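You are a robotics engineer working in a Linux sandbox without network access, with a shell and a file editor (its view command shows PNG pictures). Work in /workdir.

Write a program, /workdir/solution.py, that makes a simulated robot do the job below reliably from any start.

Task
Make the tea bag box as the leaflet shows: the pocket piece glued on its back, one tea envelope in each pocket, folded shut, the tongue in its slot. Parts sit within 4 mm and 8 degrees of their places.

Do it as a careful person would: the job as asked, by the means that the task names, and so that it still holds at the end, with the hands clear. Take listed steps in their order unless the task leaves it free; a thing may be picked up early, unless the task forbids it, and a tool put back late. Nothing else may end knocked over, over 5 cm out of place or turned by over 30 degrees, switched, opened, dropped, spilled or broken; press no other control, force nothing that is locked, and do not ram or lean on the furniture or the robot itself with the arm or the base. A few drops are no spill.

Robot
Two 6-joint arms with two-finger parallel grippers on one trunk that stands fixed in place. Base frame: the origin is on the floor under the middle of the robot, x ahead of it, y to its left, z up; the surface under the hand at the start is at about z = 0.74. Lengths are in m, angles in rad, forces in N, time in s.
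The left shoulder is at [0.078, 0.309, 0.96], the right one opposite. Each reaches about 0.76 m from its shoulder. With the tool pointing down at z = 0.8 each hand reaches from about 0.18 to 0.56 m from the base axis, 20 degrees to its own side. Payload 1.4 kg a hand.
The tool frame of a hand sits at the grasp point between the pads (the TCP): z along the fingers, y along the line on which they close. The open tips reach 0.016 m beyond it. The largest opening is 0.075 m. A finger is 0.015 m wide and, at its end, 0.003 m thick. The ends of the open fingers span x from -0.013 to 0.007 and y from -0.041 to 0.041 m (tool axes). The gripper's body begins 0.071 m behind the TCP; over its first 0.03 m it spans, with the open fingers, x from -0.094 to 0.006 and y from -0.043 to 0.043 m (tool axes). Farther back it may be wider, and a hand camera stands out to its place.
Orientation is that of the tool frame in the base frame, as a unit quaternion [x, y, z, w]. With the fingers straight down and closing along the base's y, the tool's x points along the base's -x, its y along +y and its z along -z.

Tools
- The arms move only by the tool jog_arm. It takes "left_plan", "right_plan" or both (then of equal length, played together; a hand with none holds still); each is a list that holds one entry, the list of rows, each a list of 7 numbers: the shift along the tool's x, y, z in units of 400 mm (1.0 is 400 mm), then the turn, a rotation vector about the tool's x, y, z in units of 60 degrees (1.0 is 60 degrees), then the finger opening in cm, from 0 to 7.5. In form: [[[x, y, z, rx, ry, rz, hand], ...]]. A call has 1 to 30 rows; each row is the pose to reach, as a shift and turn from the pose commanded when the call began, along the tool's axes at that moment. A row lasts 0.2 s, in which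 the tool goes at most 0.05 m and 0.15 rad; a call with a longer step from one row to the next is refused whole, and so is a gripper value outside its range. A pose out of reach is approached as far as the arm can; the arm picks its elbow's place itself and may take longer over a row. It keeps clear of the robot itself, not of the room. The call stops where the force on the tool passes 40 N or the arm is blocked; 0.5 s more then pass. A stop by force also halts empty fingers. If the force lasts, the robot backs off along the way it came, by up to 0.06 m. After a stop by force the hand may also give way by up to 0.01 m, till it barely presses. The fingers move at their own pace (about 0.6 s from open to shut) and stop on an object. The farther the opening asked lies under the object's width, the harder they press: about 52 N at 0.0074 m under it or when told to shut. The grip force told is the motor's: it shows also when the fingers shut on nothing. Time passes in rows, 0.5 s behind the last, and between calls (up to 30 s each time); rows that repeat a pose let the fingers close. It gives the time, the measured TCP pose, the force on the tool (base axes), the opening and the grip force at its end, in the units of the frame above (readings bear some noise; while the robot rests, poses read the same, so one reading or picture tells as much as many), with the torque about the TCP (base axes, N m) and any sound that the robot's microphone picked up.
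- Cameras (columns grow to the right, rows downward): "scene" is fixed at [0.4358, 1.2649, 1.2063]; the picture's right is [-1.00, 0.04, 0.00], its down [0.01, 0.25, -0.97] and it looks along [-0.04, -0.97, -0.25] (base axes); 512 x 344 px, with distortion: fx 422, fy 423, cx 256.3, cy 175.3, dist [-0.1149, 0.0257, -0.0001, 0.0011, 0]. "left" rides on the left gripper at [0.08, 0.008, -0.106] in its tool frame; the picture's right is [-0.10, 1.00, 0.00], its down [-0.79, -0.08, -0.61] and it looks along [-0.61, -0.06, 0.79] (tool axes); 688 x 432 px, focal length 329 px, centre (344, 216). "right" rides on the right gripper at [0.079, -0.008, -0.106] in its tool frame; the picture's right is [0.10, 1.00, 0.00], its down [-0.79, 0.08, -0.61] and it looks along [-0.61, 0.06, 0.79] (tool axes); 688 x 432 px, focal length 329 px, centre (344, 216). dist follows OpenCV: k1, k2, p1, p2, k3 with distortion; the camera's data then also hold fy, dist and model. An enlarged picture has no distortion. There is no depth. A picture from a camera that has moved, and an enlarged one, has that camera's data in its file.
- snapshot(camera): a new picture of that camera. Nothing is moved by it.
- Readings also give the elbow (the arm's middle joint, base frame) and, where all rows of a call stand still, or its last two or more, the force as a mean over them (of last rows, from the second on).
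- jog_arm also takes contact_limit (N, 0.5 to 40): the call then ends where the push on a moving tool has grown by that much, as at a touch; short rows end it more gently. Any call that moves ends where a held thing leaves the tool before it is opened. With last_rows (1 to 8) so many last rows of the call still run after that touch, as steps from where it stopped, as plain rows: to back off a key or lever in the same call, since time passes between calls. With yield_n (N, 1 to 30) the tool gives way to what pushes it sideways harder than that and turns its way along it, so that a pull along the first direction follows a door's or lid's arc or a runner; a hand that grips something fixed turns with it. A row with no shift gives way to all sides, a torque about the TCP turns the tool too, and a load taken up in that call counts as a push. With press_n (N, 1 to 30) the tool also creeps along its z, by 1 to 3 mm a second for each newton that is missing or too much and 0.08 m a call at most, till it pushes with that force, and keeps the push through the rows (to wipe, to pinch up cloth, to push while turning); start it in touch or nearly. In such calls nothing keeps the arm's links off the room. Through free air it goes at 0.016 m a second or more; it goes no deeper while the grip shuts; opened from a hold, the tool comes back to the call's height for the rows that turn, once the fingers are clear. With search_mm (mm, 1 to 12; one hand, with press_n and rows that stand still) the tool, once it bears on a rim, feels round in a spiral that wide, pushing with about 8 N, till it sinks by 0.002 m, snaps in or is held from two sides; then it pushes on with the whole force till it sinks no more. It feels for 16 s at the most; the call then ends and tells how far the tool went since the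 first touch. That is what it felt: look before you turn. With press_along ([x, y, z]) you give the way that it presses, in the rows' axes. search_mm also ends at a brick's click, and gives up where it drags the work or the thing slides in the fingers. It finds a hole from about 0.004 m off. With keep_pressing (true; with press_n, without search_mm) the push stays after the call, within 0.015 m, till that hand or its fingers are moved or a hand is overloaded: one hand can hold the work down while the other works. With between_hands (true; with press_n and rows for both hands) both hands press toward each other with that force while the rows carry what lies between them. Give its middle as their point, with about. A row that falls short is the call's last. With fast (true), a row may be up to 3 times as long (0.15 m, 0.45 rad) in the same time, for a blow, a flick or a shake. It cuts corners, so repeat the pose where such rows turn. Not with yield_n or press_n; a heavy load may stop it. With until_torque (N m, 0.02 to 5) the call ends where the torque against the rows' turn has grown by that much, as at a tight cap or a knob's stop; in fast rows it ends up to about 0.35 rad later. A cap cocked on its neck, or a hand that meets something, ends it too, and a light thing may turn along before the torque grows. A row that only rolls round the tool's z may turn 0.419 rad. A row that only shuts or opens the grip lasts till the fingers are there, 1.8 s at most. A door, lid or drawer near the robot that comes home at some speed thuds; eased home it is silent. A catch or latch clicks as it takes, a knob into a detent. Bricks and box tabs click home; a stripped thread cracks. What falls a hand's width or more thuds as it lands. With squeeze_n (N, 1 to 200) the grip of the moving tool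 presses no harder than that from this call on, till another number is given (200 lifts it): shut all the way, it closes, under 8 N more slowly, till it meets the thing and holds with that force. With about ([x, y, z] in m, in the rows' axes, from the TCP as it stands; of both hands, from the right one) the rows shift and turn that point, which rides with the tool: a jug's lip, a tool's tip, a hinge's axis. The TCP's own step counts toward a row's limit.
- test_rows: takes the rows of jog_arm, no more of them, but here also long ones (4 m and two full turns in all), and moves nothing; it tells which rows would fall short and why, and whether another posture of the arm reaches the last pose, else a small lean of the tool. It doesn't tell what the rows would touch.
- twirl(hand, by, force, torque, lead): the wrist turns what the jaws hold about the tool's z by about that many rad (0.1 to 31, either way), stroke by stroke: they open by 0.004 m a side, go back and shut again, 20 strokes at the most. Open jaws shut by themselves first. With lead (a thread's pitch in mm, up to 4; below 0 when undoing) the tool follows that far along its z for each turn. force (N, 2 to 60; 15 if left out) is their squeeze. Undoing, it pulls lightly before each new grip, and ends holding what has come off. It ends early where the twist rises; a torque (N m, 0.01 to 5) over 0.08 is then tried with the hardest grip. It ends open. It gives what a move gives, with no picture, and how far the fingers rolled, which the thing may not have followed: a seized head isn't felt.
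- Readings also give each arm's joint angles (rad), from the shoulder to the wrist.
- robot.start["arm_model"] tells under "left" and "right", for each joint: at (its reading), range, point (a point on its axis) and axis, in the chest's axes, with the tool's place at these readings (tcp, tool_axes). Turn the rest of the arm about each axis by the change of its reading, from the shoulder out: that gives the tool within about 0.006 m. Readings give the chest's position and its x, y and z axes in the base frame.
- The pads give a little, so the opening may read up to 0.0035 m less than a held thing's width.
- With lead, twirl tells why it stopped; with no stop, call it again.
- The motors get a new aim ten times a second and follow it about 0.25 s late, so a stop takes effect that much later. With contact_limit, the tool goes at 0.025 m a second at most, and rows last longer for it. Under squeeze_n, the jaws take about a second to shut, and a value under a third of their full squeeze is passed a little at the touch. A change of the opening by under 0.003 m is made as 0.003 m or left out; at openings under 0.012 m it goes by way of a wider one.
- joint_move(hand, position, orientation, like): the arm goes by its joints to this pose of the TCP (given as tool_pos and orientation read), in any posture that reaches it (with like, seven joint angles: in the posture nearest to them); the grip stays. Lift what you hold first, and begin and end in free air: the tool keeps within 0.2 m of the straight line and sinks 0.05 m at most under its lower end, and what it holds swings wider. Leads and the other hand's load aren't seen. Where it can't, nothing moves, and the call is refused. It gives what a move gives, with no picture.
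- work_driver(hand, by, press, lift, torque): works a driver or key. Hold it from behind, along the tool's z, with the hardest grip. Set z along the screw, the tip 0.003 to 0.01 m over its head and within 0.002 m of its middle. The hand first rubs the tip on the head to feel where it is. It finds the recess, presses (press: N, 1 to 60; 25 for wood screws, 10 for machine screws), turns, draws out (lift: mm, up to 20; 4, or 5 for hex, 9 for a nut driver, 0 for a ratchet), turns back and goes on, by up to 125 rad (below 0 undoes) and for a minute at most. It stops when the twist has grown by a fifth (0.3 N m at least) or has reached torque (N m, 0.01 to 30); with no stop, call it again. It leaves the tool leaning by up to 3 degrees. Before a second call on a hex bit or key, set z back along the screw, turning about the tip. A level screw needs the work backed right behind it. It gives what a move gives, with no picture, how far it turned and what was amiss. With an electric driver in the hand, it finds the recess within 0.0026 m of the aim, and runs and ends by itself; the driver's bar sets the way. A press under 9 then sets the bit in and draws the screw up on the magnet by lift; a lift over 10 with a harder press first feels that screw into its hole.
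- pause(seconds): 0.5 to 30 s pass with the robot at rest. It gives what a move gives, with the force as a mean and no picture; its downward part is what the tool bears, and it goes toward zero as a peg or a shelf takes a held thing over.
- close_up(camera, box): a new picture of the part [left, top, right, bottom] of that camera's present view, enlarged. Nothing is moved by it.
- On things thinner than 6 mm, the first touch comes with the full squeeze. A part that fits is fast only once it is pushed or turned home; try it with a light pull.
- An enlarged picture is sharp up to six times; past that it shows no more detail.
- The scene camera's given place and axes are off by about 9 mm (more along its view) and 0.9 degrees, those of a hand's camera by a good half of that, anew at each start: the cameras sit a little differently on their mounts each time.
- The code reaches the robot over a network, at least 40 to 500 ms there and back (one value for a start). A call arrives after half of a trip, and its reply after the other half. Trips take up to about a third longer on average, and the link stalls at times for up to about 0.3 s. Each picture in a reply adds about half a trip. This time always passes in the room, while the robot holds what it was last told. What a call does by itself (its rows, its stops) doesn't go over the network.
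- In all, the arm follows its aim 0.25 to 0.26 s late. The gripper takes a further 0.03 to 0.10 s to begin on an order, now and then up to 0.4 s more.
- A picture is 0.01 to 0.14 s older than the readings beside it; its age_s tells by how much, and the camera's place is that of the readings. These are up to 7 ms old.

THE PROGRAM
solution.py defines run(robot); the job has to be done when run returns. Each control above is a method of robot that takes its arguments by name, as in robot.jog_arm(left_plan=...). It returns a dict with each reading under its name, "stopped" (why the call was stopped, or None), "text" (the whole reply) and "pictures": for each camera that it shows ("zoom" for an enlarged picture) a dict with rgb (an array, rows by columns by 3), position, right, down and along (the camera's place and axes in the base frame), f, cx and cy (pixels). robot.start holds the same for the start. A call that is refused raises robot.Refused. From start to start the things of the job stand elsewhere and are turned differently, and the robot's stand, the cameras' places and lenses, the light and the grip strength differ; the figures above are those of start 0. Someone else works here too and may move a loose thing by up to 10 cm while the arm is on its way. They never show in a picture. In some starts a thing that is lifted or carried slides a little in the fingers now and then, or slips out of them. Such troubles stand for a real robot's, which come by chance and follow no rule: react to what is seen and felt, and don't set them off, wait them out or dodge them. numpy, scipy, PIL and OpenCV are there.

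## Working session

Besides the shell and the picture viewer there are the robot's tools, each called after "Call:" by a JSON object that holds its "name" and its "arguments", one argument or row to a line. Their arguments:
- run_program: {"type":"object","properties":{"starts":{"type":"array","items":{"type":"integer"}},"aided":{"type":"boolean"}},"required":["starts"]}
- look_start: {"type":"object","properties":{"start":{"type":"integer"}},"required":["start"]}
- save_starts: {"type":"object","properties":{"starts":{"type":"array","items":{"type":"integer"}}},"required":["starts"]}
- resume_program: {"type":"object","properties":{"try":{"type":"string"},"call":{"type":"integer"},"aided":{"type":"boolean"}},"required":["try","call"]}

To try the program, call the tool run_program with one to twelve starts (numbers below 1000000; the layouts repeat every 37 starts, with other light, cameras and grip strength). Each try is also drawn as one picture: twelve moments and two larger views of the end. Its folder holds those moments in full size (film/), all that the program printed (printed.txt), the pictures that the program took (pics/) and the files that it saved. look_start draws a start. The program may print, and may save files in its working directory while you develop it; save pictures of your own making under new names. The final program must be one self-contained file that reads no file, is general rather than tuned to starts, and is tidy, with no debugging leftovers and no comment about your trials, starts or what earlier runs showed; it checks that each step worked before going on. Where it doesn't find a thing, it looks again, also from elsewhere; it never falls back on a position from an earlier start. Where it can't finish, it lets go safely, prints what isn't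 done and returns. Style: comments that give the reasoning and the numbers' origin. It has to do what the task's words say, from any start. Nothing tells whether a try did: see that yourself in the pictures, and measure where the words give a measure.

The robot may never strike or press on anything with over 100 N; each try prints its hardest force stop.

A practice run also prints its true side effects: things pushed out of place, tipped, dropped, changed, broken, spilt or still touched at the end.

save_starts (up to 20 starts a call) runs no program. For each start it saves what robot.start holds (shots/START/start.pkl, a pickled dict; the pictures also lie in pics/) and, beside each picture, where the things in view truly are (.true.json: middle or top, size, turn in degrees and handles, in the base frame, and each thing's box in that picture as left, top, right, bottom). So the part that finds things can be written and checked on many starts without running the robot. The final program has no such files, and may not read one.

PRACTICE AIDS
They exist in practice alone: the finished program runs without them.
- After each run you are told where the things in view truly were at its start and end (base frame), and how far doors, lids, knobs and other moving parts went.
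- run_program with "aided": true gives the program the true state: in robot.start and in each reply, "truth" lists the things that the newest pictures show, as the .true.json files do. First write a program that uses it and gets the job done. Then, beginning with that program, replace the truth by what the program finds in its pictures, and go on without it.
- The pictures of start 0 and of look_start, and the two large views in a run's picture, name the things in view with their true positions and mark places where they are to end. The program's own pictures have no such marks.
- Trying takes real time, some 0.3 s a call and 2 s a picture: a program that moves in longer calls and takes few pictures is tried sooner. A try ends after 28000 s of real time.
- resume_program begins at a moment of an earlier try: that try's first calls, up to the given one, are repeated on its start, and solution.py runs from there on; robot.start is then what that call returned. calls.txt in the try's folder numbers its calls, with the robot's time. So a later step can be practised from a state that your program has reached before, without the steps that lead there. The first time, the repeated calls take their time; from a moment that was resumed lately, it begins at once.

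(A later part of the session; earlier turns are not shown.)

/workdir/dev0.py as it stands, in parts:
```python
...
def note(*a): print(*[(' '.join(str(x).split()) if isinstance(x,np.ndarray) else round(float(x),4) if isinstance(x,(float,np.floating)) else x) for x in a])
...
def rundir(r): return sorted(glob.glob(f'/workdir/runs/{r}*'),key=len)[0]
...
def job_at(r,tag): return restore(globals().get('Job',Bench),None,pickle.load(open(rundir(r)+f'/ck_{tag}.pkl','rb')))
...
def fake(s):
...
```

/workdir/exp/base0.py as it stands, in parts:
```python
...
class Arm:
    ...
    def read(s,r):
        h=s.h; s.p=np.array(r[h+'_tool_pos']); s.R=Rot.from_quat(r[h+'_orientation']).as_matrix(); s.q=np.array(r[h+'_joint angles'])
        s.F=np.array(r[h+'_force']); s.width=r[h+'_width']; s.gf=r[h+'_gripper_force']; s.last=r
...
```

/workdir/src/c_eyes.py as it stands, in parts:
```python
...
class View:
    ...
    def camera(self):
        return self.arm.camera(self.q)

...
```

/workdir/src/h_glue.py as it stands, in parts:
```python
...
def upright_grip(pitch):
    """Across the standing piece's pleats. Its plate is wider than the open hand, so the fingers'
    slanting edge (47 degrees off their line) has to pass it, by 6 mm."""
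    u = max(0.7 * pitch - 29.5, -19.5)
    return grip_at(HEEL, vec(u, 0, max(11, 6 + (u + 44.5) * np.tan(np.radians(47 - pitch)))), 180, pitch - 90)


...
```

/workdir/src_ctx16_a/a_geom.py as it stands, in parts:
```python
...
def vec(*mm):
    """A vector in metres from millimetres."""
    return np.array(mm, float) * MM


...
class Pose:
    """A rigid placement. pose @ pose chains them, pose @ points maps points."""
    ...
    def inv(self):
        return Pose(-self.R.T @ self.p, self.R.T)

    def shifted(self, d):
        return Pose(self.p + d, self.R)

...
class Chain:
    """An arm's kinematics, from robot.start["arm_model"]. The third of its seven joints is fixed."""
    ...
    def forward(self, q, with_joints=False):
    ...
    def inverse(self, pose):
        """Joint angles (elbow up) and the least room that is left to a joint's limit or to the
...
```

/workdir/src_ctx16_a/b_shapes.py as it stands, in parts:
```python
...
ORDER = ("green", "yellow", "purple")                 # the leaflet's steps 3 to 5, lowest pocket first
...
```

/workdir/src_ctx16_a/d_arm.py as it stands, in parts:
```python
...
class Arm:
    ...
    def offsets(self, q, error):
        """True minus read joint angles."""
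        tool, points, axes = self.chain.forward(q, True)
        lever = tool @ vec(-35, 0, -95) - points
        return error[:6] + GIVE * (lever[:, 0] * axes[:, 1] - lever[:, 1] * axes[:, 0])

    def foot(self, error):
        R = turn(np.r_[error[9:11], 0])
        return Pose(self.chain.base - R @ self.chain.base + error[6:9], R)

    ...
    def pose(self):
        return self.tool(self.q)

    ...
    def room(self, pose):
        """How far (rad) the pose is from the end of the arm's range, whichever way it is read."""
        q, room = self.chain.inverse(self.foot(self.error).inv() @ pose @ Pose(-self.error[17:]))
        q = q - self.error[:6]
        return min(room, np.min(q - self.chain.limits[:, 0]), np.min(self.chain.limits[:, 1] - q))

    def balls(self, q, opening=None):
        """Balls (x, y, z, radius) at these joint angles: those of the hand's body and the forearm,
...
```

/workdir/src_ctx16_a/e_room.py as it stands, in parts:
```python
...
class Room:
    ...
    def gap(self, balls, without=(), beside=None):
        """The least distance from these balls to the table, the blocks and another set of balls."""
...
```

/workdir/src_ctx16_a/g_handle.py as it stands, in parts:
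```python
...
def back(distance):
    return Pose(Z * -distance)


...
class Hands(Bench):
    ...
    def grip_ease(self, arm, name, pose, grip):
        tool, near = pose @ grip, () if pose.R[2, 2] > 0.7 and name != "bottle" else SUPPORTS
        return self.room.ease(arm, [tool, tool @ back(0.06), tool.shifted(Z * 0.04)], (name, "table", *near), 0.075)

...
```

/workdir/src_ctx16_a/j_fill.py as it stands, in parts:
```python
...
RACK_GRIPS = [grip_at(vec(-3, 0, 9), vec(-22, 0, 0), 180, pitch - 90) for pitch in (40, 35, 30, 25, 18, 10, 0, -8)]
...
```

```bash
cd /workdir && grep -h "robot's body" runs/076_start6/out.txt | cut -c1-250; cat > t102.py <<'E'
exec(open('dev0.py').read())
lg=pickle.load(open(rundir('097_start18')+'/log.pkl','rb'))
job=job_at('097_start18','s1'); arm=job.left
for n,name,kw,r in lg['log']:
    if n in (116,117,118,119,134,135,136,152,153,169,171,172,187,188) and 'left_tool_pos' in r:
        arm.note(r); t,pts,_=arm.chain.forward(arm.q,True)
        print(n,name,np.round(arm.q,2),arm.pose,'z',np.round(arm.pose.R[:,2],2),'x',np.round(arm.pose.R[:,0],2))
        b,f=arm.balls(arm.q); print('   plate gap',job.room.gap(b,[k for k in job.room.blocks if k!='plate']+['table']), 'cam',np.round(arm.camera(arm.q).p,3),'wrist',np.round(pts[3:5],3).tolist())
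print(job.where, arm.chain.base, arm.chain.limits)
exec(open('src/f_survey.py').read().split('class ')[0]) if 0 else None
E
python3 t102.py; grep -n "PIECE_\|_GRIP" src/h_glue.py | head -20
```

```text
#218 t277    !! ["left hand out of reach, approached as far as the arm can: row 3 (row 3: the arm would meet the robot's body; short by 0.012 m and 0.07 rad)"]
117 jog_arm [-0.1   0.17  1.75  0.97  1.64 -0.05] ([385.4 341.8 943.6] mm, [-10.7 169.8   1. ] deg) z [ 0.17  0.02 -0.99] x [-0.98 -0.12 -0.17]
   plate gap 0.1855850558027705 cam [0.29 0.33 1.03] wrist [[0.375, 0.332, 1.191], [0.431, 0.338, 1.129]]
118 jog_arm [ 0.04 -0.36  2.46  0.77  1.69  0.22] ([247.7 297.6 888.6] mm, [-22.2 166.7   1.9] deg) z [ 0.2   0.05 -0.98] x [-0.94 -0.26 -0.21]
   plate gap 0.08133504522654564 cam [0.15 0.28 0.98] wrist [[0.228, 0.293, 1.135], [0.286, 0.291, 1.074]]
119 jog_arm [ 0.03 -0.36  2.47  0.76  1.7   0.22] ([248.1 299.5 887.7] mm, [-22.5 166.4   2.1] deg) z [ 0.2   0.05 -0.98] x [-0.94 -0.26 -0.21]
   plate gap 0.0799541799474531 cam [0.15 0.28 0.97] wrist [[0.228, 0.295, 1.134], [0.286, 0.293, 1.074]]
134 jog_arm [-0.38 -0.25  2.02  1.14  1.58 -0.45] ([258.9 390.7 980.3] mm, [ -0.1 170.2   0.5] deg) z [ 0.17  0.01 -0.99] x [-0.99 -0.   -0.17]
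   plate gap 0.17701816285708485 cam [0.17 0.39 1.07] wrist [[0.251, 0.376, 1.227], [0.303, 0.397, 1.164]]
135 jog_arm [-0.01 -0.35  2.46  0.77  1.68  0.15] ([247.6 306.4 888.1] mm, [-20.4 167.4   1.5] deg) z [ 0.19  0.04 -0.98] x [-0.95 -0.24 -0.2 ]
   plate gap 0.08179951246085723 cam [0.15 0.29 0.98] wrist [[0.23, 0.302, 1.134], [0.288, 0.302, 1.073]]
136 jog_arm [-0.07 -0.35  2.46  0.76  1.67  0.1 ] ([246.9 318.3 887.6] mm, [-21.1 167.2   2. ] deg) z [ 0.19  0.05 -0.98] x [-0.95 -0.24 -0.2 ]
   plate gap 0.08100946354597613 cam [0.15 0.3  0.98] wrist [[0.229, 0.312, 1.134], [0.287, 0.316, 1.073]]
152 jog_arm [-0.02 -0.37  2.46  0.77  1.66  0.14] ([248.4 306.7 891. ] mm, [-19.8 166.4   0.2] deg) z [ 0.21  0.03 -0.98] x [-0.95 -0.23 -0.21]
   plate gap 0.08302077755805012 cam [0.15 0.29 0.98] wrist [[0.226, 0.304, 1.137], [0.285, 0.305, 1.077]]
153 jog_arm [-0.04 -0.37  2.46  0.77  1.66  0.12] ([247.7 309.9 890.6] mm, [-20.2 166.6   0.3] deg) z [ 0.21  0.03 -0.98] x [-0.95 -0.24 -0.21]
   plate gap 0.08286684894448268 cam [0.15 0.29 0.98] wrist [[0.226, 0.307, 1.137], [0.285, 0.309, 1.077]]
169 jog_arm [ 0.04 -0.38  2.46  0.79  1.7   0.2 ] ([245.  300.4 892.7] mm, [-20.8 166.8   2.7] deg) z [ 0.2   0.06 -0.98] x [-0.95 -0.24 -0.21]
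   plate gap 0.0852479851253913 cam [0.15 0.28 0.98] wrist [[0.226, 0.294, 1.139], [0.284, 0.292, 1.078]]
171 jog_arm [-0.07 -0.37  2.46  0.78  1.69  0.1 ] ([246.  321.5 890.9] mm, [-21.  167.    3.3] deg) z [ 0.2   0.06 -0.98] x [-0.95 -0.24 -0.21]
   plate gap 0.08365607451578469 cam [0.15 0.3  0.98] wrist [[0.228, 0.312, 1.137], [0.286, 0.317, 1.077]]
172 jog_arm [-0.07 -0.37  2.46  0.78  1.69  0.1 ] ([246.  321.8 890.9] mm, [-21.4 166.9   3.5] deg) z [ 0.2   0.07 -0.98] x [-0.95 -0.24 -0.21]
   plate gap 0.08357989831315946 cam [0.15 0.3  0.98] wrist [[0.228, 0.313, 1.137], [0.286, 0.317, 1.077]]
187 jog_arm [-0.03 -0.37  2.45  0.78  1.66  0.13] ([247.2 308.8 892.9] mm, [-19.9 166.9   0.5] deg) z [ 0.21  0.03 -0.98] x [-0.95 -0.23 -0.21]
   plate gap 0.08554172893492426 cam [0.15 0.29 0.98] wrist [[0.227, 0.305, 1.139], [0.285, 0.307, 1.079]]
188 jog_arm [-0.09 -0.37  2.45  0.78  1.66  0.07] ([246.3 321.  892.4] mm, [-20.2 166.9   1.1] deg) z [ 0.2   0.04 -0.98] x [-0.95 -0.23 -0.21]
   plate gap 0.08517514056944683 cam [0.15 0.3  0.98] wrist [[0.227, 0.316, 1.139], [0.285, 0.321, 1.078]]
{'box': ([353.8  56.9 741.5] mm, [ 0.   0.  16.7] deg), 'piece': ([295.2 311.3 794.3] mm, [ 119.6   15.9 -118.3] deg), 'bottle': ([416.1 344.9 761.2] mm, [-0.   0.1  0.1] deg), 'green': ([ 407.1 -255.4  777.4] mm, [-123.2   11.1  120.8] deg), 'yellow': ([ 226.7 -228.3  782.1] mm, [-121.9   10.2  122.7] deg), 'purple': ([ 315.9 -240.3  778.8] mm, [-120.7    8.9  125. ] deg)} [0.06 0.3  0.92] [[-2.58  3.02]
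 [-1.54  2.06]
 [ 0.03  3.05]
 [-1.54  1.54]
 [ 0.03  3.11]
 [-2.06  2.06]]
7:TOP_GRIPS = [Pose(vec(12, 0, 22), pointing(yaw, pitch)) for pitch in (0, 15, -15, 28) for yaw in (0, 180)]
9:PLACING_GRIPS = [Pose(vec(11, 0, 23), pointing(yaw, pitch)) for pitch in (12, 19) for yaw in (0, 180)]
32:                                 + [blank @ g @ back(0.04)], ("box", "table"), 0.075), g) for g in PLACING_GRIPS]
73:                       [upright_grip(pitch) for pitch in (45, 40, 35, 30, 25, 20, 16, 12, 8)], TOP_GRIPS)
```

View /workdir/runs/097_start18/film.png

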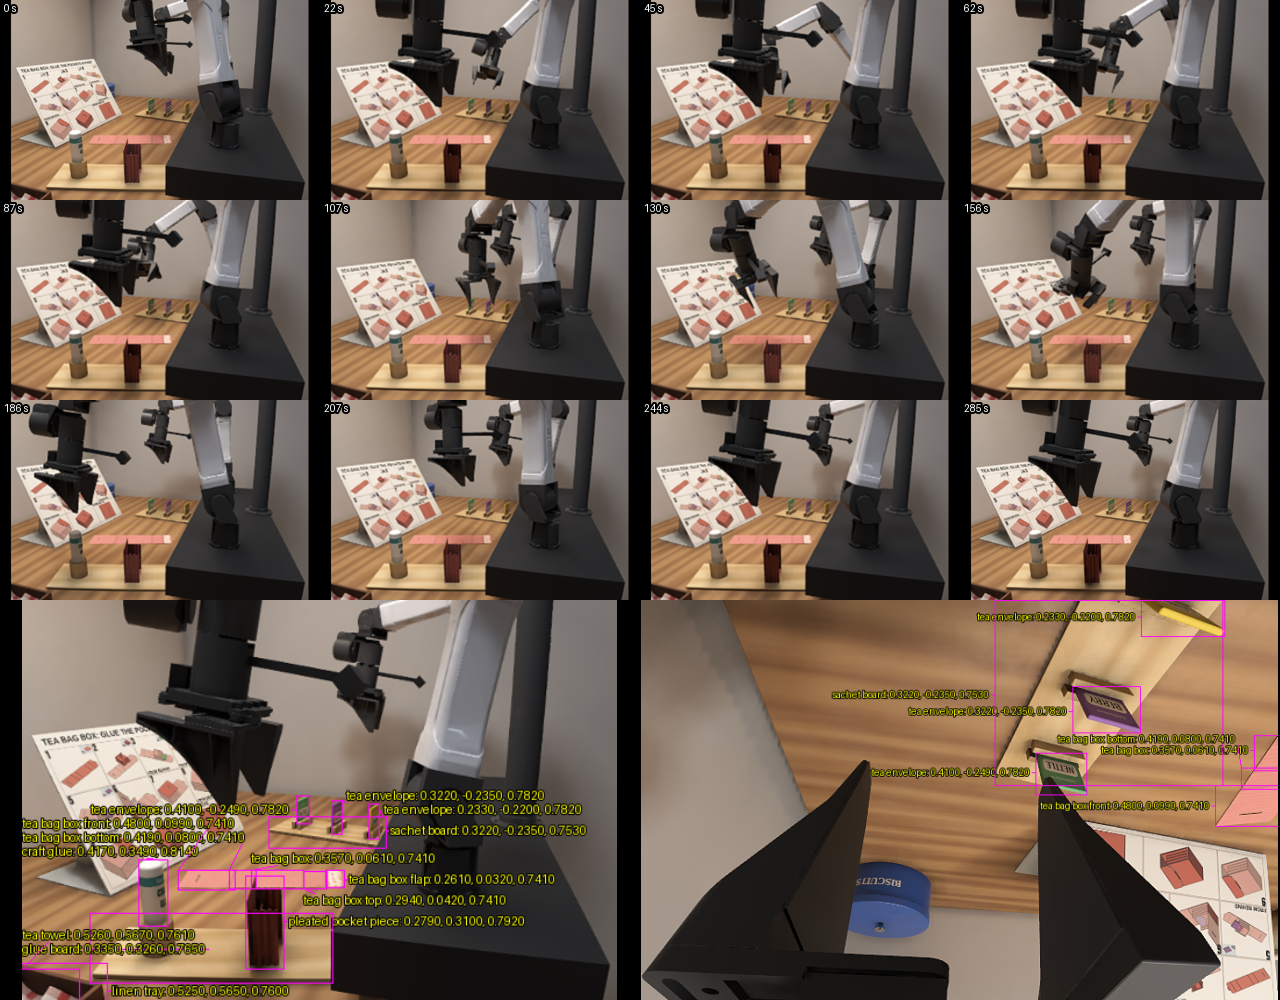

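```bash
cd /workdir && cat > t103.py <<'E'
exec(open('dev0.py').read())
rows=[]
for d in sorted(glob.glob('runs/0[6-9]*')):
    try: lg=pickle.load(open(d+'/log.pkl','rb'))
    except: continue
    if 'model' not in lg: continue
    ref={int(l.split()[0][1:]) for l in open(d+'/out.txt') if "robot's body" in l}
    for h in('left','right'):
        ch=Chain(lg['model'],h); last=None
        for n,name,kw,r in lg['log']:
            if name!='jog_arm' or h+'_plan' not in kw: continue
            P=Pose(r[h+'_tool_pos'],Rotation.from_quat(r[h+'_orientation']).as_matrix())
            cam=P@vec(80,0,-106); b=ch.points[0]
            rad=np.hypot(*(cam-b)[:2])
            if rad<0.13 or n in ref: rows.append((round(rad,3),round(cam[2],3),d[5:],n,h,n in ref,np.round(cam-b,3),np.round(ch.inverse(P)[0],2)))
rows.sort(key=lambda r:r[0])
for r in rows[:45]: print(*r)
print([r for r in rows if r[5] and r[2].startswith('076')])
print(ch.points)
E
python3 t103.py; sed -n 1,80p src/h_glue.py
```

```text
0.077 1.012 097_start18 192 left False [0.08 0.   0.09] [-0.09 -0.45  2.34  0.96  1.66  0.07]
0.079 1.011 097_start18 156 left False [ 0.08 -0.01  0.09] [-0.03 -0.44  2.35  0.95  1.66  0.13]
0.079 1.011 097_start18 175 left False [ 0.08 -0.    0.09] [-0.07 -0.43  2.34  0.95  1.69  0.1 ]
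0.08 1.009 097_start18 139 left False [ 0.08 -0.    0.09] [-0.07 -0.42  2.35  0.95  1.67  0.1 ]
0.083 1.008 097_start18 122 left False [ 0.08 -0.02  0.09] [ 0.04 -0.44  2.35  0.95  1.7   0.22]
0.086 0.975 097_start18 170 left False [0.09 0.01 0.06] [-0.13 -0.37  2.45  0.78  1.68  0.05]
0.086 0.973 097_start18 171 left True [0.09 0.   0.05] [-0.07 -0.37  2.46  0.78  1.69  0.1 ]
0.086 0.973 097_start18 172 left True [0.09 0.   0.05] [-0.07 -0.37  2.46  0.78  1.69  0.1 ]
0.086 0.973 097_start18 174 left False [0.09 0.   0.05] [-0.07 -0.37  2.46  0.78  1.69  0.1 ]
0.086 0.975 097_start18 188 left True [0.09 0.   0.06] [-0.09 -0.37  2.45  0.78  1.66  0.07]
0.086 0.975 097_start18 191 left False [0.09 0.   0.06] [-0.09 -0.37  2.45  0.78  1.66  0.07]
0.087 0.971 097_start18 136 left True [ 0.09 -0.    0.05] [-0.07 -0.35  2.46  0.76  1.67  0.1 ]
0.087 0.971 097_start18 138 left False [ 0.09 -0.    0.05] [-0.07 -0.35  2.46  0.76  1.67  0.1 ]
0.087 0.972 097_start18 153 left True [ 0.09 -0.01  0.05] [-0.04 -0.37  2.46  0.77  1.66  0.12]
0.087 0.972 097_start18 155 left False [ 0.09 -0.01  0.05] [-0.04 -0.37  2.46  0.77  1.66  0.12]
0.087 0.974 097_start18 169 left True [ 0.09 -0.02  0.06] [ 0.04 -0.38  2.46  0.79  1.7   0.2 ]
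0.087 0.975 097_start18 187 left True [ 0.09 -0.01  0.06] [-0.03 -0.37  2.45  0.78  1.66  0.13]
0.088 0.972 097_start18 152 left True [ 0.09 -0.01  0.05] [-0.02 -0.37  2.46  0.77  1.66  0.14]
0.089 0.971 097_start18 135 left True [ 0.09 -0.01  0.05] [-0.01 -0.35  2.46  0.77  1.68  0.15]
0.091 0.972 079_start7 435 right False [0.09 0.01 0.05] [ 0.04 -0.17  2.41  0.83  1.56  0.01]
0.091 0.97 097_start18 118 left True [ 0.09 -0.02  0.05] [ 0.04 -0.36  2.46  0.77  1.69  0.22]
0.091 0.969 097_start18 119 left True [ 0.09 -0.02  0.05] [ 0.03 -0.36  2.47  0.76  1.7   0.22]
0.091 0.969 097_start18 121 left False [ 0.09 -0.02  0.05] [ 0.03 -0.36  2.47  0.76  1.7   0.22]
0.093 0.929 076_start6 218 left True [ 0.08 -0.04  0.01] [ 0.43 -0.41  2.62  0.49  1.64  0.07]
0.095 0.964 079_start7 438 right False [0.1  0.01 0.04] [ 0.05 -0.09  2.41  0.81  1.57  0.03]
0.097 0.973 060_start7 123 left False [ 0.07 -0.06  0.05] [ 0.26 -0.32  2.46  0.8   1.61  0.34]
0.1 0.973 073_start7 132 left False [ 0.08 -0.06  0.05] [ 0.27 -0.31  2.45  0.8   1.62  0.35]
0.1 0.971 079_start7 119 left False [ 0.08 -0.06  0.05] [ 0.26 -0.3   2.45  0.79  1.62  0.35]
0.101 0.959 073_start7 136 left False [ 0.08 -0.06  0.04] [ 0.26 -0.28  2.49  0.73  1.62  0.35]
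0.101 0.958 079_start7 122 left False [ 0.08 -0.06  0.04] [ 0.26 -0.28  2.49  0.72  1.63  0.35]
0.102 0.954 079_start7 439 right False [0.1  0.01 0.04] [ 0.04 -0.01  2.4   0.77  1.56  0.04]
0.102 0.945 079_start7 445 right False [0.1  0.01 0.03] [0.04 0.01 2.42 0.73 1.56 0.04]
0.102 0.926 079_start7 447 right False [0.1  0.01 0.01] [0.04 0.06 2.46 0.63 1.56 0.03]
0.102 0.918 079_start7 448 right False [ 0.1   0.01 -0.  ] [0.05 0.09 2.47 0.59 1.56 0.04]
0.103 0.958 060_start7 127 left False [ 0.08 -0.06  0.04] [ 0.27 -0.27  2.49  0.72  1.63  0.36]
0.103 0.954 079_start7 440 right False [0.1  0.01 0.04] [ 0.04 -0.    2.4   0.77  1.57  0.04]
0.103 0.953 079_start7 442 right False [0.1  0.01 0.03] [ 0.05 -0.01  2.4   0.77  1.56  0.04]
0.103 0.936 079_start7 446 right False [0.1  0.01 0.02] [0.05 0.04 2.43 0.69 1.56 0.04]
0.103 0.917 079_start7 449 right False [ 0.1   0.01 -0.  ] [0.06 0.1  2.47 0.59 1.56 0.04]
0.103 0.917 079_start7 450 right False [ 0.1   0.01 -0.  ] [0.06 0.1  2.47 0.59 1.56 0.04]
0.103 0.947 079_start7 451 right False [0.1  0.01 0.03] [0.06 0.01 2.41 0.74 1.56 0.04]
0.104 0.946 073_start7 137 left False [ 0.08 -0.07  0.03] [ 0.28 -0.25  2.52  0.66  1.64  0.37]
0.104 0.953 079_start7 441 right False [0.1  0.01 0.03] [ 0.04 -0.    2.39  0.77  1.57  0.04]
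0.104 0.975 097_start11 474 right False [0.09 0.06 0.06] [ 0.21 -0.13  2.39  0.87  1.61  0.33]
0.105 0.942 060_start7 130 left False [ 0.08 -0.06  0.02] [ 0.27 -0.24  2.53  0.64  1.64  0.36]
[(np.float64(0.093), np.float64(0.929), '076_start6', 218, 'left', True, array([ 0.08, -0.04,  0.01]), array([ 0.43, -0.41,  2.62,  0.49,  1.64,  0.07]))]
[[ 0.06 -0.3   0.92]
 [ 0.08 -0.31  0.96]
 [ 0.09 -0.32  1.22]
 [ 0.3  -0.47  1.26]
 [ 0.33 -0.49  1.19]
 [ 0.3  -0.47  1.15]]


# ------------------------------------------------------------------------------------------------
# Steps 1 and 2 of the leaflet: the pocket piece is glued on the back panel.
# ------------------------------------------------------------------------------------------------
# Across the pleats from above, with the camera at either end.
TOP_GRIPS = [Pose(vec(12, 0, 22), pointing(yaw, pitch)) for pitch in (0, 15, -15, 28) for yaw in (0, 180)]
# The same for placing the piece: leaning so, the camera sees the blank's far end between the fingers.
PLACING_GRIPS = [Pose(vec(11, 0, 23), pointing(yaw, pitch)) for pitch in (12, 19) for yaw in (0, 180)]
# Glue goes on in rows of dots (9 mm wide), well inside the piece's plate: v of two rows and of spare ones, and u of the dots.
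ROWS, DOTS = (-18, 18, 0, -28, 28, -9, 9), range(-25, 26, 10)
OPEN_TIME = 280     # s; the glue dries in about 300 (measured), without changing its look


def upright_grip(pitch):
    """Across the standing piece's pleats. Its plate is wider than the open hand, so the fingers'
    slanting edge (47 degrees off their line) has to pass it, by 6 mm."""
    u = max(0.7 * pitch - 29.5, -19.5)
    return grip_at(HEEL, vec(u, 0, max(11, 6 + (u + 44.5) * np.tan(np.radians(47 - pitch)))), 180, pitch - 90)


class Gluer(Hands):
    def __init__(self, robot):
        super().__init__(robot)
        self.rows = list(ROWS)      # those that are still bare
        self.dabbed = {}            # the others, with the time at which each was made

    def placing_grips(self, blank, least=0.1):
        """The grips with which the left hand can set the piece on the blank, if that has this pose, and still can
        if the piece turns by 7 degrees between the pads."""
        eases = [(self.room.ease(self.left, [(blank @ g @ hinged(TIP, a)).shifted(Z * h) for a in (-7, 7) for h in (0.005, 0.03)]
                                 + [blank @ g @ back(0.04)], ("box", "table"), 0.075), g) for g in PLACING_GRIPS]
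        return [g for ease, g in eases if ease > 0.3] or [g for ease, g in eases if ease > least]

    def fetch_blank(self):
        """If the blank is out of the left hand's easy reach, the shut fingertips drag it nearer. They press on its
        middle (u = 25) unless there is glue, and go 12 mm farther, since the arm gives by that much."""
        footprint = dotted(BLANK.points)

        def tips(pose, u, arm):
            point = pose @ vec(u, 0, 0)
            return grip_at(HEEL, point, heading(point - arm.chain.base), 20)

        for attempt in range(5):
            blank, bare = self.where["box"], len(self.rows) == len(ROWS)
            if self.placing_grips(blank, 0.3 if bare and attempt < 4 else 0.1):
                return
            shifts = sorted((vec(x, y, 0) for x in range(-160, 161, 20) for y in range(-160, 161, 20) if x or y), key=np.linalg.norm)
            options = [(d + 0.012 * unit(d), u, arm) for d in shifts
                       if self.clear_of(blank.shifted(d) @ footprint, ("box",)) > 0.005 and self.placing_grips(blank.shifted(d - 0.01 * unit(d)), 0.3)
                       for u in (25, 65, -66, 115)[not bare:] for arm in self.arms.values()]
            shift, u, arm = first_good(options, lambda o: self.room.ease(o[2], [
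                tips(blank.shifted(d), *o[1:]).shifted(Z * h) for d in (0, o[0]) for h in (0, 0.05)], ("box", "table"), 0.0), "fetch the blank")
            self.park(self.room.other(arm))
            arm.opening = 0
            self.room.travel(arm, tips(blank, u, arm).shifted(Z * 0.05))
            if self.sight(self.look(arm), "box") < 0.01:
                arm.creep(tips(blank, u, arm).shifted(Z * 0.004), step=0.015)
                arm.press(5, 0.012)
                for share in np.linspace(0, 1, int(np.linalg.norm(shift) / 0.01) + 2)[1:]:
                    arm.go(tips(blank.shifted(shift * share), u, arm).shifted(Z * (arm.goal @ HEEL - blank.p)[2]))
                    arm.press(5, 0.004)
                self.put("box", blank.shifted((arm.pose @ HEEL - blank @ vec(u, 0, 0)) * (1, 1, 0)))
                arm.go(arm.goal.shifted(Z * 0.05))
                self.sight(self.close_look(arm, "box"), "box")
            self.park(arm)
        raise Trouble("the blank cannot be brought within reach")

    def lay_piece(self):
        """The piece stands on its end: it is laid on its back, so that it can be taken from above."""
        self.fetch_blank()
        self.lay_ready("piece", (0.32, 0.2), self.left, self.placing_grips(self.where["box"]),
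                       [upright_grip(pitch) for pitch in (45, 40, 35, 30, 25, 20, 16, 12, 8)], TOP_GRIPS)

    def take_bottle(self):
        self.find_bottle()
        arm, bottle = self.left, self.where["bottle"]
        ahead = heading(bottle.p - arm.chain.base) - bottle.yaw
        grip = self.approach(arm, "bottle", [Pose(vec(0, 0, 82), pointing(ahead + yaw, pitch))
                                             for yaw in (0, -20, 20, -40) for pitch in (30, 38, 22, 45)], 0.04)
```

```bash
cd /workdir && ls shots; cat > t104.py <<'E'
exec(open('dev0.py').read())
def sg(arm,pose):
    q=arm.chain.inverse(arm.foot(arm.error).inv()@pose@Pose(-arm.error[17:]))[0]; q=q-arm.offsets(q,arm.error)
    c=arm.chain.forward(q)@vec(80,0,-106); rad=np.hypot(*(c-arm.chain.base)[:2])
    return round(1000*(np.hypot(rad-.02,max(0,c[2]-.96))-.075))
job=job_at('097_start18','s1'); arm=job.left
for p in (25,20,16,12,8,4,0,-5):
    g=upright_grip(p); t=job.where['piece']@g
    print(p,round(job.grip_ease(arm,'piece',job.where['piece'],g),2),[sg(arm,x) for x in(t,t@back(.035),t@back(.06),t.shifted(Z*.04))],round(job.grip_ease(job.right,'piece',job.where['piece'],g),2))
for s in sorted(map(int,os.listdir('shots'))):
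    job=fake(s); arm=job.left; P=job.where['piece']; d=P.p-arm.chain.base
    o=[]
    for p in (45,40,35,30,25,20,16,12,8):
        g=upright_grip(p); t=P@g; e=job.grip_ease(arm,'piece',P,g)
        if e>.15: o.append((p,round(e,1),min(sg(arm,x) for x in(t,t@back(.06),t.shifted(Z*.04)))))
    print(s,np.round(d[:2]*1000),round(np.hypot(*d[:2])*1000),o[:5])
    for n in ORDER:
        P=job.where[n]; arm=job.right; o=[]
        for p,g in zip((40, 35, 30, 25, 18, 10, 0, -8),RACK_GRIPS):
            t=P@g; e=job.grip_ease(arm,n,P,g)
            if e>.15: o.append((p,round(e,1),min(sg(arm,x) for x in(t,t@back(.06),t.shifted(Z*.04)))))
        if not o or min(x[2] for x in o[:2])<10: print('      ',n,round(np.hypot(*(P.p-arm.chain.base)[:2])*1000),o[:5])
E
python3 t104.py | sed 's/np.float64//g'
```

```text
0
1
10
11
12
13
14
15
16
17
18
19
2
3
37
38
39
4
40
41
42
5
6
7
8
9
25 -1.24 [-7, -19, -27, -7] -22.6
20 -0.23 [-4, -14, -21, -4] -25.9
16 0.55 [0, -9, -15, 0] -28.68
12 1.19 [4, -3, -8, 4] -31.33
8 1.73 [7, 2, 0, 7] -33.82
4 2.26 [10, 8, 8, 10] -36.28
0 2.76 [14, 13, 17, 14] -38.69
-5 2.94 [18, 21, 27, 19] -41.57
0 [337.  33.] 338 [(45, (0.6), 47), (40, (1.0), 52), (35, (1.7), 56), (30, (2.1), 62), (25, (2.4), 69)]
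1 [289.  39.] 292 [(30, (0.6), 31), (25, (0.9), 36), (20, (1.5), 44), (16, (2.2), 51), (12, (2.8), 59)]
2 [295.   3.] 295 [(35, (0.2), 39), (30, (1.5), 42), (25, (1.8), 48), (20, (2.3), 54), (16, (2.9), 61)]
3 [389.  22.] 389 [(45, (1.4), 107), (40, (1.5), 112), (35, (1.8), 116), (30, (2.1), 121), (25, (2.4), 128)]
4 [316.  82.] 326 [(35, (0.7), 77), (30, (1.9), 80), (25, (2.4), 85), (20, (2.7), 92), (16, (2.9), 98)]
5 [356. -28.] 357 [(45, (1.4), 59), (40, (1.5), 65), (35, (1.8), 69), (30, (2.1), 76), (25, (2.4), 83)]
6 [412.  49.] 415 [(45, (1.5), 122), (40, (1.5), 127), (35, (1.8), 131), (30, (2.1), 137), (25, (2.5), 145)]
7 [228. -50.] 233 [(16, (0.5), -1), (12, (1.2), 6), (8, (1.7), 13)]
       yellow 182 [(10, (0.5), -23), (0, (1.6), 5), (-8, (2.1), 22)]
8 [251. -51.] 256 [(16, (0.6), 25), (12, (1.3), 32), (8, (1.9), 39)]
9 [284. -93.] 298 [(30, (0.7), 94), (25, (1.0), 96), (20, (1.6), 99), (16, (2.2), 102), (12, (2.9), 106)]
10 [446. 127.] 464 [(45, (1.1), 248), (40, (1.6), 250), (35, (1.9), 252), (30, (2.2), 254), (25, (2.5), 258)]
11 [226. -64.] 234 [(16, (0.5), 12), (12, (1.2), 18), (8, (1.7), 24)]
       yellow 176 [(10, (0.5), -11), (0, (1.6), 9), (-8, (2.1), 22)]
12 [220.  91.] 238 [(16, (0.5), 50), (12, (1.2), 53), (8, (1.7), 56)]
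13 [382.  11.] 382 [(45, (1.4), 98), (40, (1.5), 103), (35, (1.8), 107), (30, (2.1), 112), (25, (2.4), 119)]
14 [359.  24.] 359 [(45, (1.4), 68), (40, (1.5), 73), (35, (1.8), 77), (30, (2.1), 83), (25, (2.4), 90)]
15 [348.  31.] 349 [(45, (1.3), 53), (40, (1.5), 59), (35, (1.8), 63), (30, (2.1), 69), (25, (2.4), 77)]
16 [370. -80.] 379 [(45, (1.5), 153), (40, (1.5), 155), (35, (1.8), 157), (30, (2.1), 159), (25, (2.4), 163)]
17 [306. -33.] 307 [(35, (0.2), 22), (30, (1.5), 28), (25, (1.9), 36), (20, (2.4), 45), (16, (2.9), 54)]
18 [237.  15.] 238 [(16, (0.5), -7), (12, (1.2), 2), (8, (1.7), 10)]
19 [246.  61.] 254 [(16, (0.5), 1), (12, (1.2), 10), (8, (1.8), 20)]
37 [336.  33.] 338 [(45, (0.6), 46), (40, (1.0), 52), (35, (1.7), 56), (30, (2.1), 61), (25, (2.4), 69)]
38 [289.  39.] 291 [(30, (0.6), 31), (25, (0.9), 36), (20, (1.5), 44), (16, (2.2), 51), (12, (2.8), 59)]
39 [295.   3.] 295 [(35, (0.2), 39), (30, (1.5), 43), (25, (1.8), 48), (20, (2.3), 54), (16, (2.9), 61)]
40 [389.  22.] 389 [(45, (1.4), 108), (40, (1.5), 112), (35, (1.8), 116), (30, (2.1), 121), (25, (2.4), 128)]
41 [316.  82.] 326 [(35, (0.7), 77), (30, (1.9), 81), (25, (2.4), 86), (20, (2.7), 92), (16, (2.9), 98)]
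42 [357. -28.] 358 [(45, (1.4), 61), (40, (1.5), 66), (35, (1.8), 71), (30, (2.1), 77), (25, (2.4), 85)]
```

```bash
cd /workdir && cat dry.py | head -60; cat src/i_box.py; sed -n 80,335p src/h_glue.py
```

```text
# dry run of an experiment: perfect tracking, prints unreachable poses. usage: dry.py run call
import sys,pickle,numpy as np,os,copy
from scipy.spatial.transform import Rotation
src=open('solution.py').read().replace("raise Exception(str(('UNREACH',s.h,G,s.k.inverse(G))))","print('UNREACH',sys._getframe(2).f_lineno-BASE,s.h,G,s.k.inverse(G))").replace("say('UNREACH'","print('UNREACH'")
lg=pickle.load(open(f'runs/{sys.argv[1]}/log.pkl','rb')); st=lg['start']
for n,name,kw,r in lg['log'][:int(sys.argv[2])]:
    tr=st.get('truth')
    if 'time' in r: st=dict(r)
    st['truth']=r.get('truth') or tr
os.chdir('/tmp'); ns={'sys':sys,'BASE':src[:src.index('def main')].count('\n')}; exec(src,ns); Pose=ns['Pose']
class F:
    Refused=Exception
    def __init__(s): s.start=st; s.r=dict(st); s.r['text']=''; s.r['stopped']=None; s.r['pictures']={'left':{},'right':{}}
    def jog_arm(s,**kw):
        for h in ('left','right'):
            if h+'_plan' in kw:
                x=np.array(kw[h+'_plan'][0][-1]); P=Pose(s.r[h+'_tool_pos'],Rotation.from_quat(s.r[h+'_orientation']).as_matrix())@Pose(x[:3]*.4,ns['turn'](x[3:6]*np.radians(60)))
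                rows=np.vstack([np.zeros(7),kw[h+'_plan'][0]])
                if np.linalg.norm(np.diff(rows[:,:3],axis=0),axis=1).max()*.4>.05 or np.linalg.norm(np.diff(rows[:,3:6],axis=0),axis=1).max()*np.radians(60)>.16: print('LONG STEP')
                s.r[h+'_tool_pos']=P.p; s.r[h+'_orientation']=Rotation.from_matrix(P.R).as_quat()
        return dict(s.r)
    def __getattr__(s,n): return lambda **kw: dict(s.r)
if len(sys.argv)>3: ns['boxpose']=lambda r: Pose([float(sys.argv[3]),float(sys.argv[4]),0.7412],ns['about'](ns['Z'],float(sys.argv[5])))
ns['run'](F()); print('dry ok')


# ------------------------------------------------------------------------------------------------
# Carrying the box by its pocket piece. No finger gets under a wing that lies flat, so each wing is
# first raised a little by tipping the box over that wing's crease. A crease keeps about 0.55 of
# what it is bent beyond 10 degrees.
# ------------------------------------------------------------------------------------------------
def tipped(pose, crease, degrees):
    """The box tipped over one of the back panel's two creases, which stays 1 mm over the table."""
    u, way = CREASES[crease]
    return pose.shifted(Z * 0.001) @ hinged(vec(u, 0, -CARD), way * degrees)


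class Carrier(Gluer):
    @property
    def middle(self):
        """The y halfway between the two boards."""
        return (self.room.blocks["glue board"][0].p[1] + self.room.blocks["rack"][0].p[1]) / 2

    def places(self, ease=lambda pose: 1.0, yaws=((-180, 180),)):
        """Poses in which the box lies clear of everything else and that have about the greatest ease, for
        some ranges of its heading. Each round of the search draws new poses round the best ones so far."""
        rng, footprint, everything = np.random.default_rng(1), dotted(BOX.folded(self.angles)), []

        def rated(draw):
            pose = Pose((*draw[:2], TABLE + CARD * MM), about(Z, draw[2]))
            clear = self.clear_of(pose @ footprint, ("box",)) / 0.012
            return min(clear, ease(pose), 1.5) if clear > 0 else clear - 10, draw, pose

        for low, high in yaws:
            low, high = (0.24, self.middle - 0.14, low), (0.5, self.middle + 0.14, high)
            found = [rated(draw) for draw in rng.uniform(low, high, (400, 3))]
            for spread in (1, 0.6, 0.35, 0.2):
                best = [draw for _, draw, _ in sorted(found, key=lambda entry: -entry[0])[:8]]
                found += [rated(draw) for draw in np.clip(rng.normal(best * 8, np.array((0.03, 0.03, 15)) * spread), low, high)]
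            everything += found
        everything.sort(key=lambda entry: -entry[0])
        note("  places", everything[0][0])  # DEV
        return [pose for value, _, pose in everything if value > max(0.15, 0.75 * min(everything[0][0], 1.3))]

    def holds(self, poses, among=None, least=0.7):
        """The pairs (hand, number of the grip) with which the box can be held in all of these poses."""
        def ease(arm, grip):
            return min(self.room.ease(arm, [p @ grip for p in poses[1:]], ("box", "table"), 0.075), self.grip_ease(arm, "box", poses[0], grip))

        among = among or [(hand, k) for hand in self.arms for k in range(len(TOP_GRIPS))]
        return [(hand, k) for hand, k in among if ease(self.arms[hand], TOP_GRIPS[k]) > least]

    def take_box_to(self, ways, regrip=True):
        """Take the box and stand it at the first pose of the first of these ways (lists of poses)
        that a hand can follow; if need be, it is put down and taken anew. Returns that way."""
        now = self.holds([self.where["box"]], least=0.8) or self.holds([self.where["box"]], least=0.2)
        if not now:
            raise Trouble("the box is out of reach")
        way, holds = next(((w, h) for w in ways for h in [self.holds(w, now)] if h), (None, None))
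        if way is None:
            later = list({hold for w in ways[:60] for hold in self.holds(w)})
            if not later or not regrip:
                raise Trouble("there is no place for the box")
            self.set_down(self.take_box_to([[p] for p in self.places() if self.holds([p], later, 1)], False)[0])
            return self.take_box_to(ways, False)
        arm, grip = self.arms[holds[0][0]], TOP_GRIPS[holds[0][1]]
        note("  box", holds, way[0])  # DEV
        self.park(self.room.other(arm))
        self.take(arm, "box", [grip])
        if self.angles[TOP] < 5:
            self.check_bond(arm)
        self.carry_box(way[0])
        return way

    def check_bond(self, arm):
        """When the piece is first lifted, the blank has to come up with it."""
        held, lying = self.held["box"][1], self.taken_from
        view = self.look(arm).without(PIECE, held @ PIECE.points, arm.mount())
        stays, comes = (locate([view], BLANK, "card", pose, UNMOVED)[1] for pose in (lying, arm.pose @ held))
        note("  bond", stays, comes)  # DEV
        if stays > max(comes + 0.1, 0.7):
            self.glued, self.dabbed, self.held["piece"] = False, {}, self.held.pop("box")
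            arm.load = held @ dotted(PIECE.points)
            self.put("box", lying)
            raise Trouble("the glue has not held")

    def carry_box(self, pose):
        arm = self.arms[self.held["box"][0]]
        self.room.travel(arm, self.tool_for("box", pose.shifted(Z * 0.02)), step=0.02)
        self.check_held("box")
        arm.creep(self.tool_for("box", pose.shifted(Z * 0.001)), step=0.01)

    def set_down(self, pose):
        arm = self.arms[self.held["box"][0]]
        self.let_go("box", pose)
        self.sight(self.look(arm), "box")

    def tip_box(self, pose, crease, degrees):
        arm = self.arms[self.held["box"][0]]
        path = [self.tool_for("box", tipped(pose, crease, a)) for a in np.linspace(0, degrees, 9)]
        arm.go(*path, step=0.008)
        note("  tipped", tr(*HING, "envelope"), arm.force)  # DEV
        self.robot.pause(seconds=2)
        arm.go(*path[::-1], step=0.008)
        self.angles[crease] = max(self.angles[crease], 0.55 * (degrees - 10))
        self.pictured.pop("box", None)

    def measure_creases(self, view, slack=5):
        pose, angles, share = locate_box([view], self.where["box"], self.angles, UNMOVED, slack)
        note("  creases", share, pose, angles, tr(*HING))  # DEV
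        if share < 0.5:
            raise Trouble("the box is not to be made out")
        self.angles = angles
        self.put("box", pose)
                                             for yaw in (0, -20, 20, -40) for pitch in (30, 38, 22, 45)], 0.04)
        arm.creep(self.where["bottle"] @ grip, step=0.015)
        arm.settle(0.001)
        # The bottle is round: its frame is turned so that -x faces the camera.
        self.where["bottle"] = Pose(self.where["bottle"].p, about(Z, heading(arm.pose.R[:, 1]) - 90))
        self.put("hole", self.where["bottle"])
        self.close_on(arm, "bottle")
        taken = arm.pose
        arm.creep(arm.goal.shifted(Z * 0.05), step=0.012)
        self.look_past("bottle", "hole")
        # The way back is the way out, so that the errors of the arm and of the camera cancel.
        self.bottle_home, self.hole_seen = taken @ self.held["bottle"][1], self.where["hole"].p

    def white(self, view, points):
        """The share of these points of the blank at which glue shows."""
        return sample(cv2.dilate(view.mask("white"), np.ones((3, 3), np.uint8)), view.pixels(self.where["box"] @ np.array(points)), 0).mean()

    def wet_rows(self, ahead=90):
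        """The rows that will still be wet so many seconds from now; placing the piece takes about 90."""
        return [v for v, time in self.dabbed.items() if self.left.time + ahead - time < OPEN_TIME]

    def check_rows(self):
        """Strike out the rows in which less than 4 dots show."""
        view = self.close_look(self.left, "box")
        self.sight(view, "box")
        for v in self.wet_rows():
            dots = np.array([self.white(view, [vec(u + a, v + b, 1) for a in (-2, 0, 2) for b in (-2, 0, 2)]) for u in DOTS])
            note("  dots", v, dots)  # DEV
            if np.sum(dots > 0.4) < 4:
                del self.dabbed[v]

    def glue(self):
        """See to it that there are two wet rows, as long as there is room for more, and that the bottle is back."""
        def wanted():
            return len(self.wet_rows()) < 2 and self.rows

        while wanted() or "bottle" in self.held:
            if "bottle" not in self.held:
                self.take_bottle()
            while wanted():
                self.dab_row()
            self.return_bottle()
            self.check_rows()
        if not self.wet_rows():
            raise Trouble("there is no wet glue on the blank")

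    def dab_row(self):
        """The glue flows where the nozzle is within 4 mm of the card. A nozzle that slides on the card may stick the
        blank to the table, so each dot is dabbed on from above. For the first one the nozzle comes down by
        steps until a drop shows, and for the others it goes just below that height."""
        arm, v = self.left, self.rows[0]

        def tip():
            return self.where["box"].inv() @ (arm.pose @ self.held["bottle"][1]).p

        def nozzle(u, w):
            return self.tool_for("bottle", Pose(self.where["box"] @ vec(u, v, w), about(Z, ahead)))

        ahead = heading(self.where["box"].p - arm.chain.base)
        for _ in range(4):
            self.room.travel(arm, nozzle(DOTS[0], 40))
            if self.look_past("bottle", "box") < 0.01:
                break
        arm.creep(nozzle(DOTS[0], 10), step=0.015)
        arm.settle(0.001)
        del self.rows[0]
        heights = [10]
        for w in np.arange(7.5, -5, -1.2):
            arm.creep(nozzle(DOTS[0], w))
            view = self.look(arm)
            heights.append(tip()[2] / MM)
            drop = self.white(view, [tip() * (1, 1, 0) + vec(a, b, 0) for a in range(-5, 6) for b in range(-5, 6)])
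            note("  drop", w, heights[-1], drop, arm.force)  # DEV
            if drop > 0.3:
                break
        else:
            raise Trouble("no glue flows")
        w = min(heights[-1] - 0.5, np.mean(heights[-2:]) - 1.4)
        for last, u in zip(DOTS, DOTS[1:]):
            arm.go(nozzle(last, w + 10), nozzle(u, w + 10), nozzle(u, w), step=0.006)
            for _ in range(4):
                if tip()[2] / MM < w + 0.3:
                    break
                arm.go(arm.goal.shifted(Z * -0.001))
            note("  dab", w, tip() / MM, arm.force)  # DEV
        arm.go(nozzle(DOTS[-1], 20))
        self.dabbed[v] = arm.time

    def return_bottle(self):
        """The cap has 1.3 mm of play in the hole. Where it bears on the rim, 10 mm higher than at home,
        places round about are tried."""
        arm = self.left

        def home():
            moved = (self.where["hole"].p - self.hole_seen) * (1, 1, 0)
            raised = max(0, self.hole_seen[2] - self.bottle_home.p[2])      # it may have slid as it was lifted
            return self.bottle_home.shifted(moved * (np.linalg.norm(moved) > 0.004) + Z * raised)

        for _ in range(5):
            self.room.travel(arm, self.tool_for("bottle", home().shifted(Z * 0.045)))
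            arm.settle()
            if self.look_past("bottle", "hole") < 0.003:
                break
        for offset in [np.zeros(3)] + [about(Z, a) @ vec(r, 0, 0) for r in (2, 4) for a in (0, 180, 90, 270, 45, 225, 135, 315)]:
            arm.creep(self.tool_for("bottle", home().shifted(offset + Z * 0.013)), step=0.008)
            arm.settle()
            arm.press(2, 0.02)
            short = (arm.pose @ self.held["bottle"][1]).p - home().p
            note("  home", offset / MM, short / MM, arm.force)  # DEV
            if short[2] < 0.0045:
                break
            arm.go(arm.goal.shifted(Z * 0.008), step=0.008)
            self.check_held("bottle")
        else:
            raise Trouble("the bottle does not go into its holder")
        self.put("hole", None)
        self.let_go("bottle", self.stance("bottle", arm.pose @ self.held["bottle"][1])[1])
        self.sight(self.look(arm), "bottle")

    def hover(self, name, other, place, stages):
        """Bring a held thing down over its place, place(), by stages (height, tolerance). At each it is
        moved until a picture shows it that near."""
        arm, points = self.arms[self.held[name][0]], self.whole(name)
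        self.room.travel(arm, self.tool_for(name, place().shifted(Z * stages[0][0])))
        for height, within in stages:
            for k in range(6):
                arm.creep(self.tool_for(name, place().shifted(Z * height)), step=0.015)
                arm.settle(within / 3)
                self.look_past(name, other)
                miss = arm.pose @ self.held[name][1] @ points - place().shifted(Z * height) @ points
                note("  hover", height, np.linalg.norm(miss[:, :2], axis=1).mean() / MM, miss.mean(0) / MM)  # DEV
                if np.linalg.norm(miss[:, :2], axis=1).mean() < within * (1 + k / 4):
                    break
            else:
                raise Trouble(f"the {name} cannot be brought to its place")

    def gauge_piece(self):
        """Measure the held piece closely, by the end of its plate that shows against the bare table."""
        arm, view = self.left, self.look(self.left)
        self.check_held("piece", view)
        held, camera = self.held["piece"][1], arm.mount()
        end = 44.5 * np.sign((held.inv() @ camera.p)[0])
        zoom = self.enlarge(view, held @ np.array([vec(end, -39, 0), vec(end, 39, 0), vec(end / 3, 0, 0)]), camera)
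        x, shares = fit([(v, shape, "card", lambda x, shape=shape: (held.nudged(x) @ shape.points, camera))
                         for v, shape in ((view, PIECE), (zoom, PLATE))], [0.002] * 3 + [0.02] * 3, ROUGH[1:])
        note("  gauge", shares, x[:3] / MM, np.degrees(x[3:]))  # DEV
        if shares.min() < 0.3:
            raise Trouble("the piece is not to be made out in the hand")
        self.held["piece"] = (arm.hand, held.nudged(x))

    def gauge_blank(self, view):
        """The same for the blank under the piece. Its creases do not show, so its far end is measured."""
        box = self.where["box"]
        far = (TONGUE_END, -95) if (box.inv() @ view.camera.p)[0] > 0 else (140, FRONT_END)
        zoom = self.enlarge(view, box @ np.array([vec(u, v, 0) for u in far for v in (-40, 40)]))
        views = [self.past(v, "piece") for v in (view, zoom)]
        box = locate(views[:1], BLANK, "card", box, UNMOVED)[0]
        box, share = locate(views, BLANK, "card", box, [0.003] * 3 + [0.015] * 3, ROUGH[1:])
        note("  blank", share, box.minus(self.where["box"])[:3] @ box.R / MM)  # DEV
        if share < 0.6:
            raise Trouble("the blank is not to be made out")
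        self.put("box", box)

    def post_watch(self):
        """Set the right hand's camera to look across the blank, as nearly square to it as the arms allow."""
        arm, box = self.right, self.where["box"]
        beside = np.concatenate([self.left.bulk()] + [balls for h in (0, 0.04) for balls in self.left.balls(
            self.left.joints_for(self.tool_for("piece", box.shifted(Z * h))))]) + vec(0, 0, 0, 35)
        poses = [facing(box @ vec(15, 0, 15), pointing(box.yaw + side + skew, pitch, roll), distance)
                 for skew in (0, 12, -12, 24, -24, 36, -36, 48, -48, 60, -60) for side in (90, -90)
                 for pitch in (33, 24, 42) for distance in (0.3, 0.35, 0.4) for roll in (0, 25, -25)]
        self.room.travel(arm, first_good(poses, lambda p: self.room.ease(arm, [p], beside=beside) / 1.5, "watch the piece"))

    def gauge_across(self, piece):
        """The piece's pose on the blank, put right by the right hand's camera, which has both in one picture. It
        shows the very ways in which the piece can slide between the pads: along the blank, up, and tilting."""
        def placed(u, w, tilt, roll=0.0):
            return piece.nudged(np.array((u, 0, w, roll, tilt, 0)))

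        view, box = self.look(self.right), self.where["box"]
        box, camera = locate([view.without(PIECE, box @ piece @ PIECE.points)], FACE, "face", box, [0.005] * 3 + [0.02] * 3)[0], view.camera
        rough = fit([(view.without(BLANK, box @ BLANK.points), PIECE, "card", lambda x: (box @ placed(*x) @ PIECE.points, camera))],
                    (0.005, 0.005, 0.1), ROUGH)[0]
        piece = placed(*rough)
        ends = [self.enlarge(view, box @ FACE.points[part]) for part in (FACE.points[:, 0] < -0.1, FACE.points[:, 0] > 0.16)]
        close = self.enlarge(view, box @ piece @ PIECE.points)
        box, flat = locate([v.without(PIECE, box @ piece @ PIECE.points) for v in (view, close, *ends)],
                           FACE, "face", box, [0.003] * 3 + [0.02] * 3, ROUGH[2:])
        # The piece hangs 0.35 mm farther from this camera than the other one has it (measured).
        farther = box @ Pose(vec(0, -0.35 * np.sign((box.inv() @ camera.p)[1]), 0))
        x, sharpness = match_piece(close, close.without(BLANK, box @ BLANK.points), lambda x: farther @ placed(*x) @ PIECE.points,
                                   np.array((0.004, 0.004, 0.07, 0.025)))
        note("  across", flat, sharpness, piece.p / MM, rough[:2] / MM, np.degrees(rough[2]), x[:2] / MM, np.degrees(x[2:]), "cam", box.inv() @ view.camera.p / MM)  # DEV
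        if flat < 0.6 or sharpness < 0.35:
            raise Trouble("the piece is not to be made out from the side")
        return placed(*x[:3])

    def gauge_both(self):
        """The left hand's camera tells how the blank lies crosswise, and the right one's all the rest."""
        arm = self.left
        if not arm.gripping:
            raise Trouble("the piece has slipped out")
        self.gauge_blank(self.look(arm))
        tool = self.where["box"].inv() @ arm.pose
        self.held["piece"] = (arm.hand, tool.inv() @ self.gauge_across(tool @ self.held["piece"][1]))

    def line_up(self):
        """The plate is only 3 mm shorter than the back panel, and if it lies 1 mm off along the blank, its edge
        keeps a wing from folding. The arm cannot be set that closely, so it comes down again and again
        until it happens to stop right."""
        arm, corners = self.left, PLATE.points[:4]

        def miss():
            return (self.where["box"].inv() @ arm.pose @ self.held["piece"][1] @ corners - corners) / MM

        for k in range(30):
            arm.alight(self.tool_for("piece", self.where["box"].shifted(Z * 0.007)))
            within = 0.25 + 0.015 * k
            if k % 5 == 4 or np.abs(miss()[:, 0]).max() < within + 0.2:
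                self.gauge_both()
                note("  line up", k, miss()[:, 0], miss().mean(0), miss()[:, 2])  # DEV
                if np.all(np.abs(miss() - (0, 0, 6.5)) < (within, 1.5, 2.5)):
                    return
        raise Trouble("the piece cannot be brought to its place")

    def place_piece(self):
        arm = self.left
        if "bottle" in self.held:
            self.glue()
        self.lay_piece()
        self.glue()
        self.take(arm, "piece", self.placing_grips(self.where["box"]))
        aside = first_good([arm.goal.shifted(Z * h) for h in (0.06, 0.04, 0.02)],       # above its own shadow
                           lambda p: self.room.ease(arm, [p]), "raise the piece")
        arm.go(aside, step=0.01)
        self.gauge_piece()
        for _ in range(4):
            self.room.travel(arm, self.tool_for("piece", self.where["box"].shifted(Z * 0.025)))
            if self.sight(self.past(self.look(arm), "piece"), "box") < 0.01:
                break
        self.post_watch()
        self.gauge_both()
        self.line_up()
        if not self.wet_rows(30):
            raise Trouble("the glue has dried")
        # The glue takes hold within seconds of the first touch, however the piece stands then: so the
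        # piece is not pushed into it but let go from these few mm, and falls flat.
        aimed = self.where["box"].inv() @ arm.pose @ self.held["piece"][1]; side = (self.held["piece"][1].inv() @ arm.mount().p)[0]  # DEV
        self.let_go("piece", None, 0.04)
        self.glued = True
        self.put("box", self.stance("box", self.where["box"])[1])
        with contextlib.suppress(Trouble): note("PIECE OFFSET aimed", aimed.p / MM, "camera end", side, "dropped", self.gauge_across(Pose(aimed.p * Y, about(Z, aimed.yaw))))  # DEV
```

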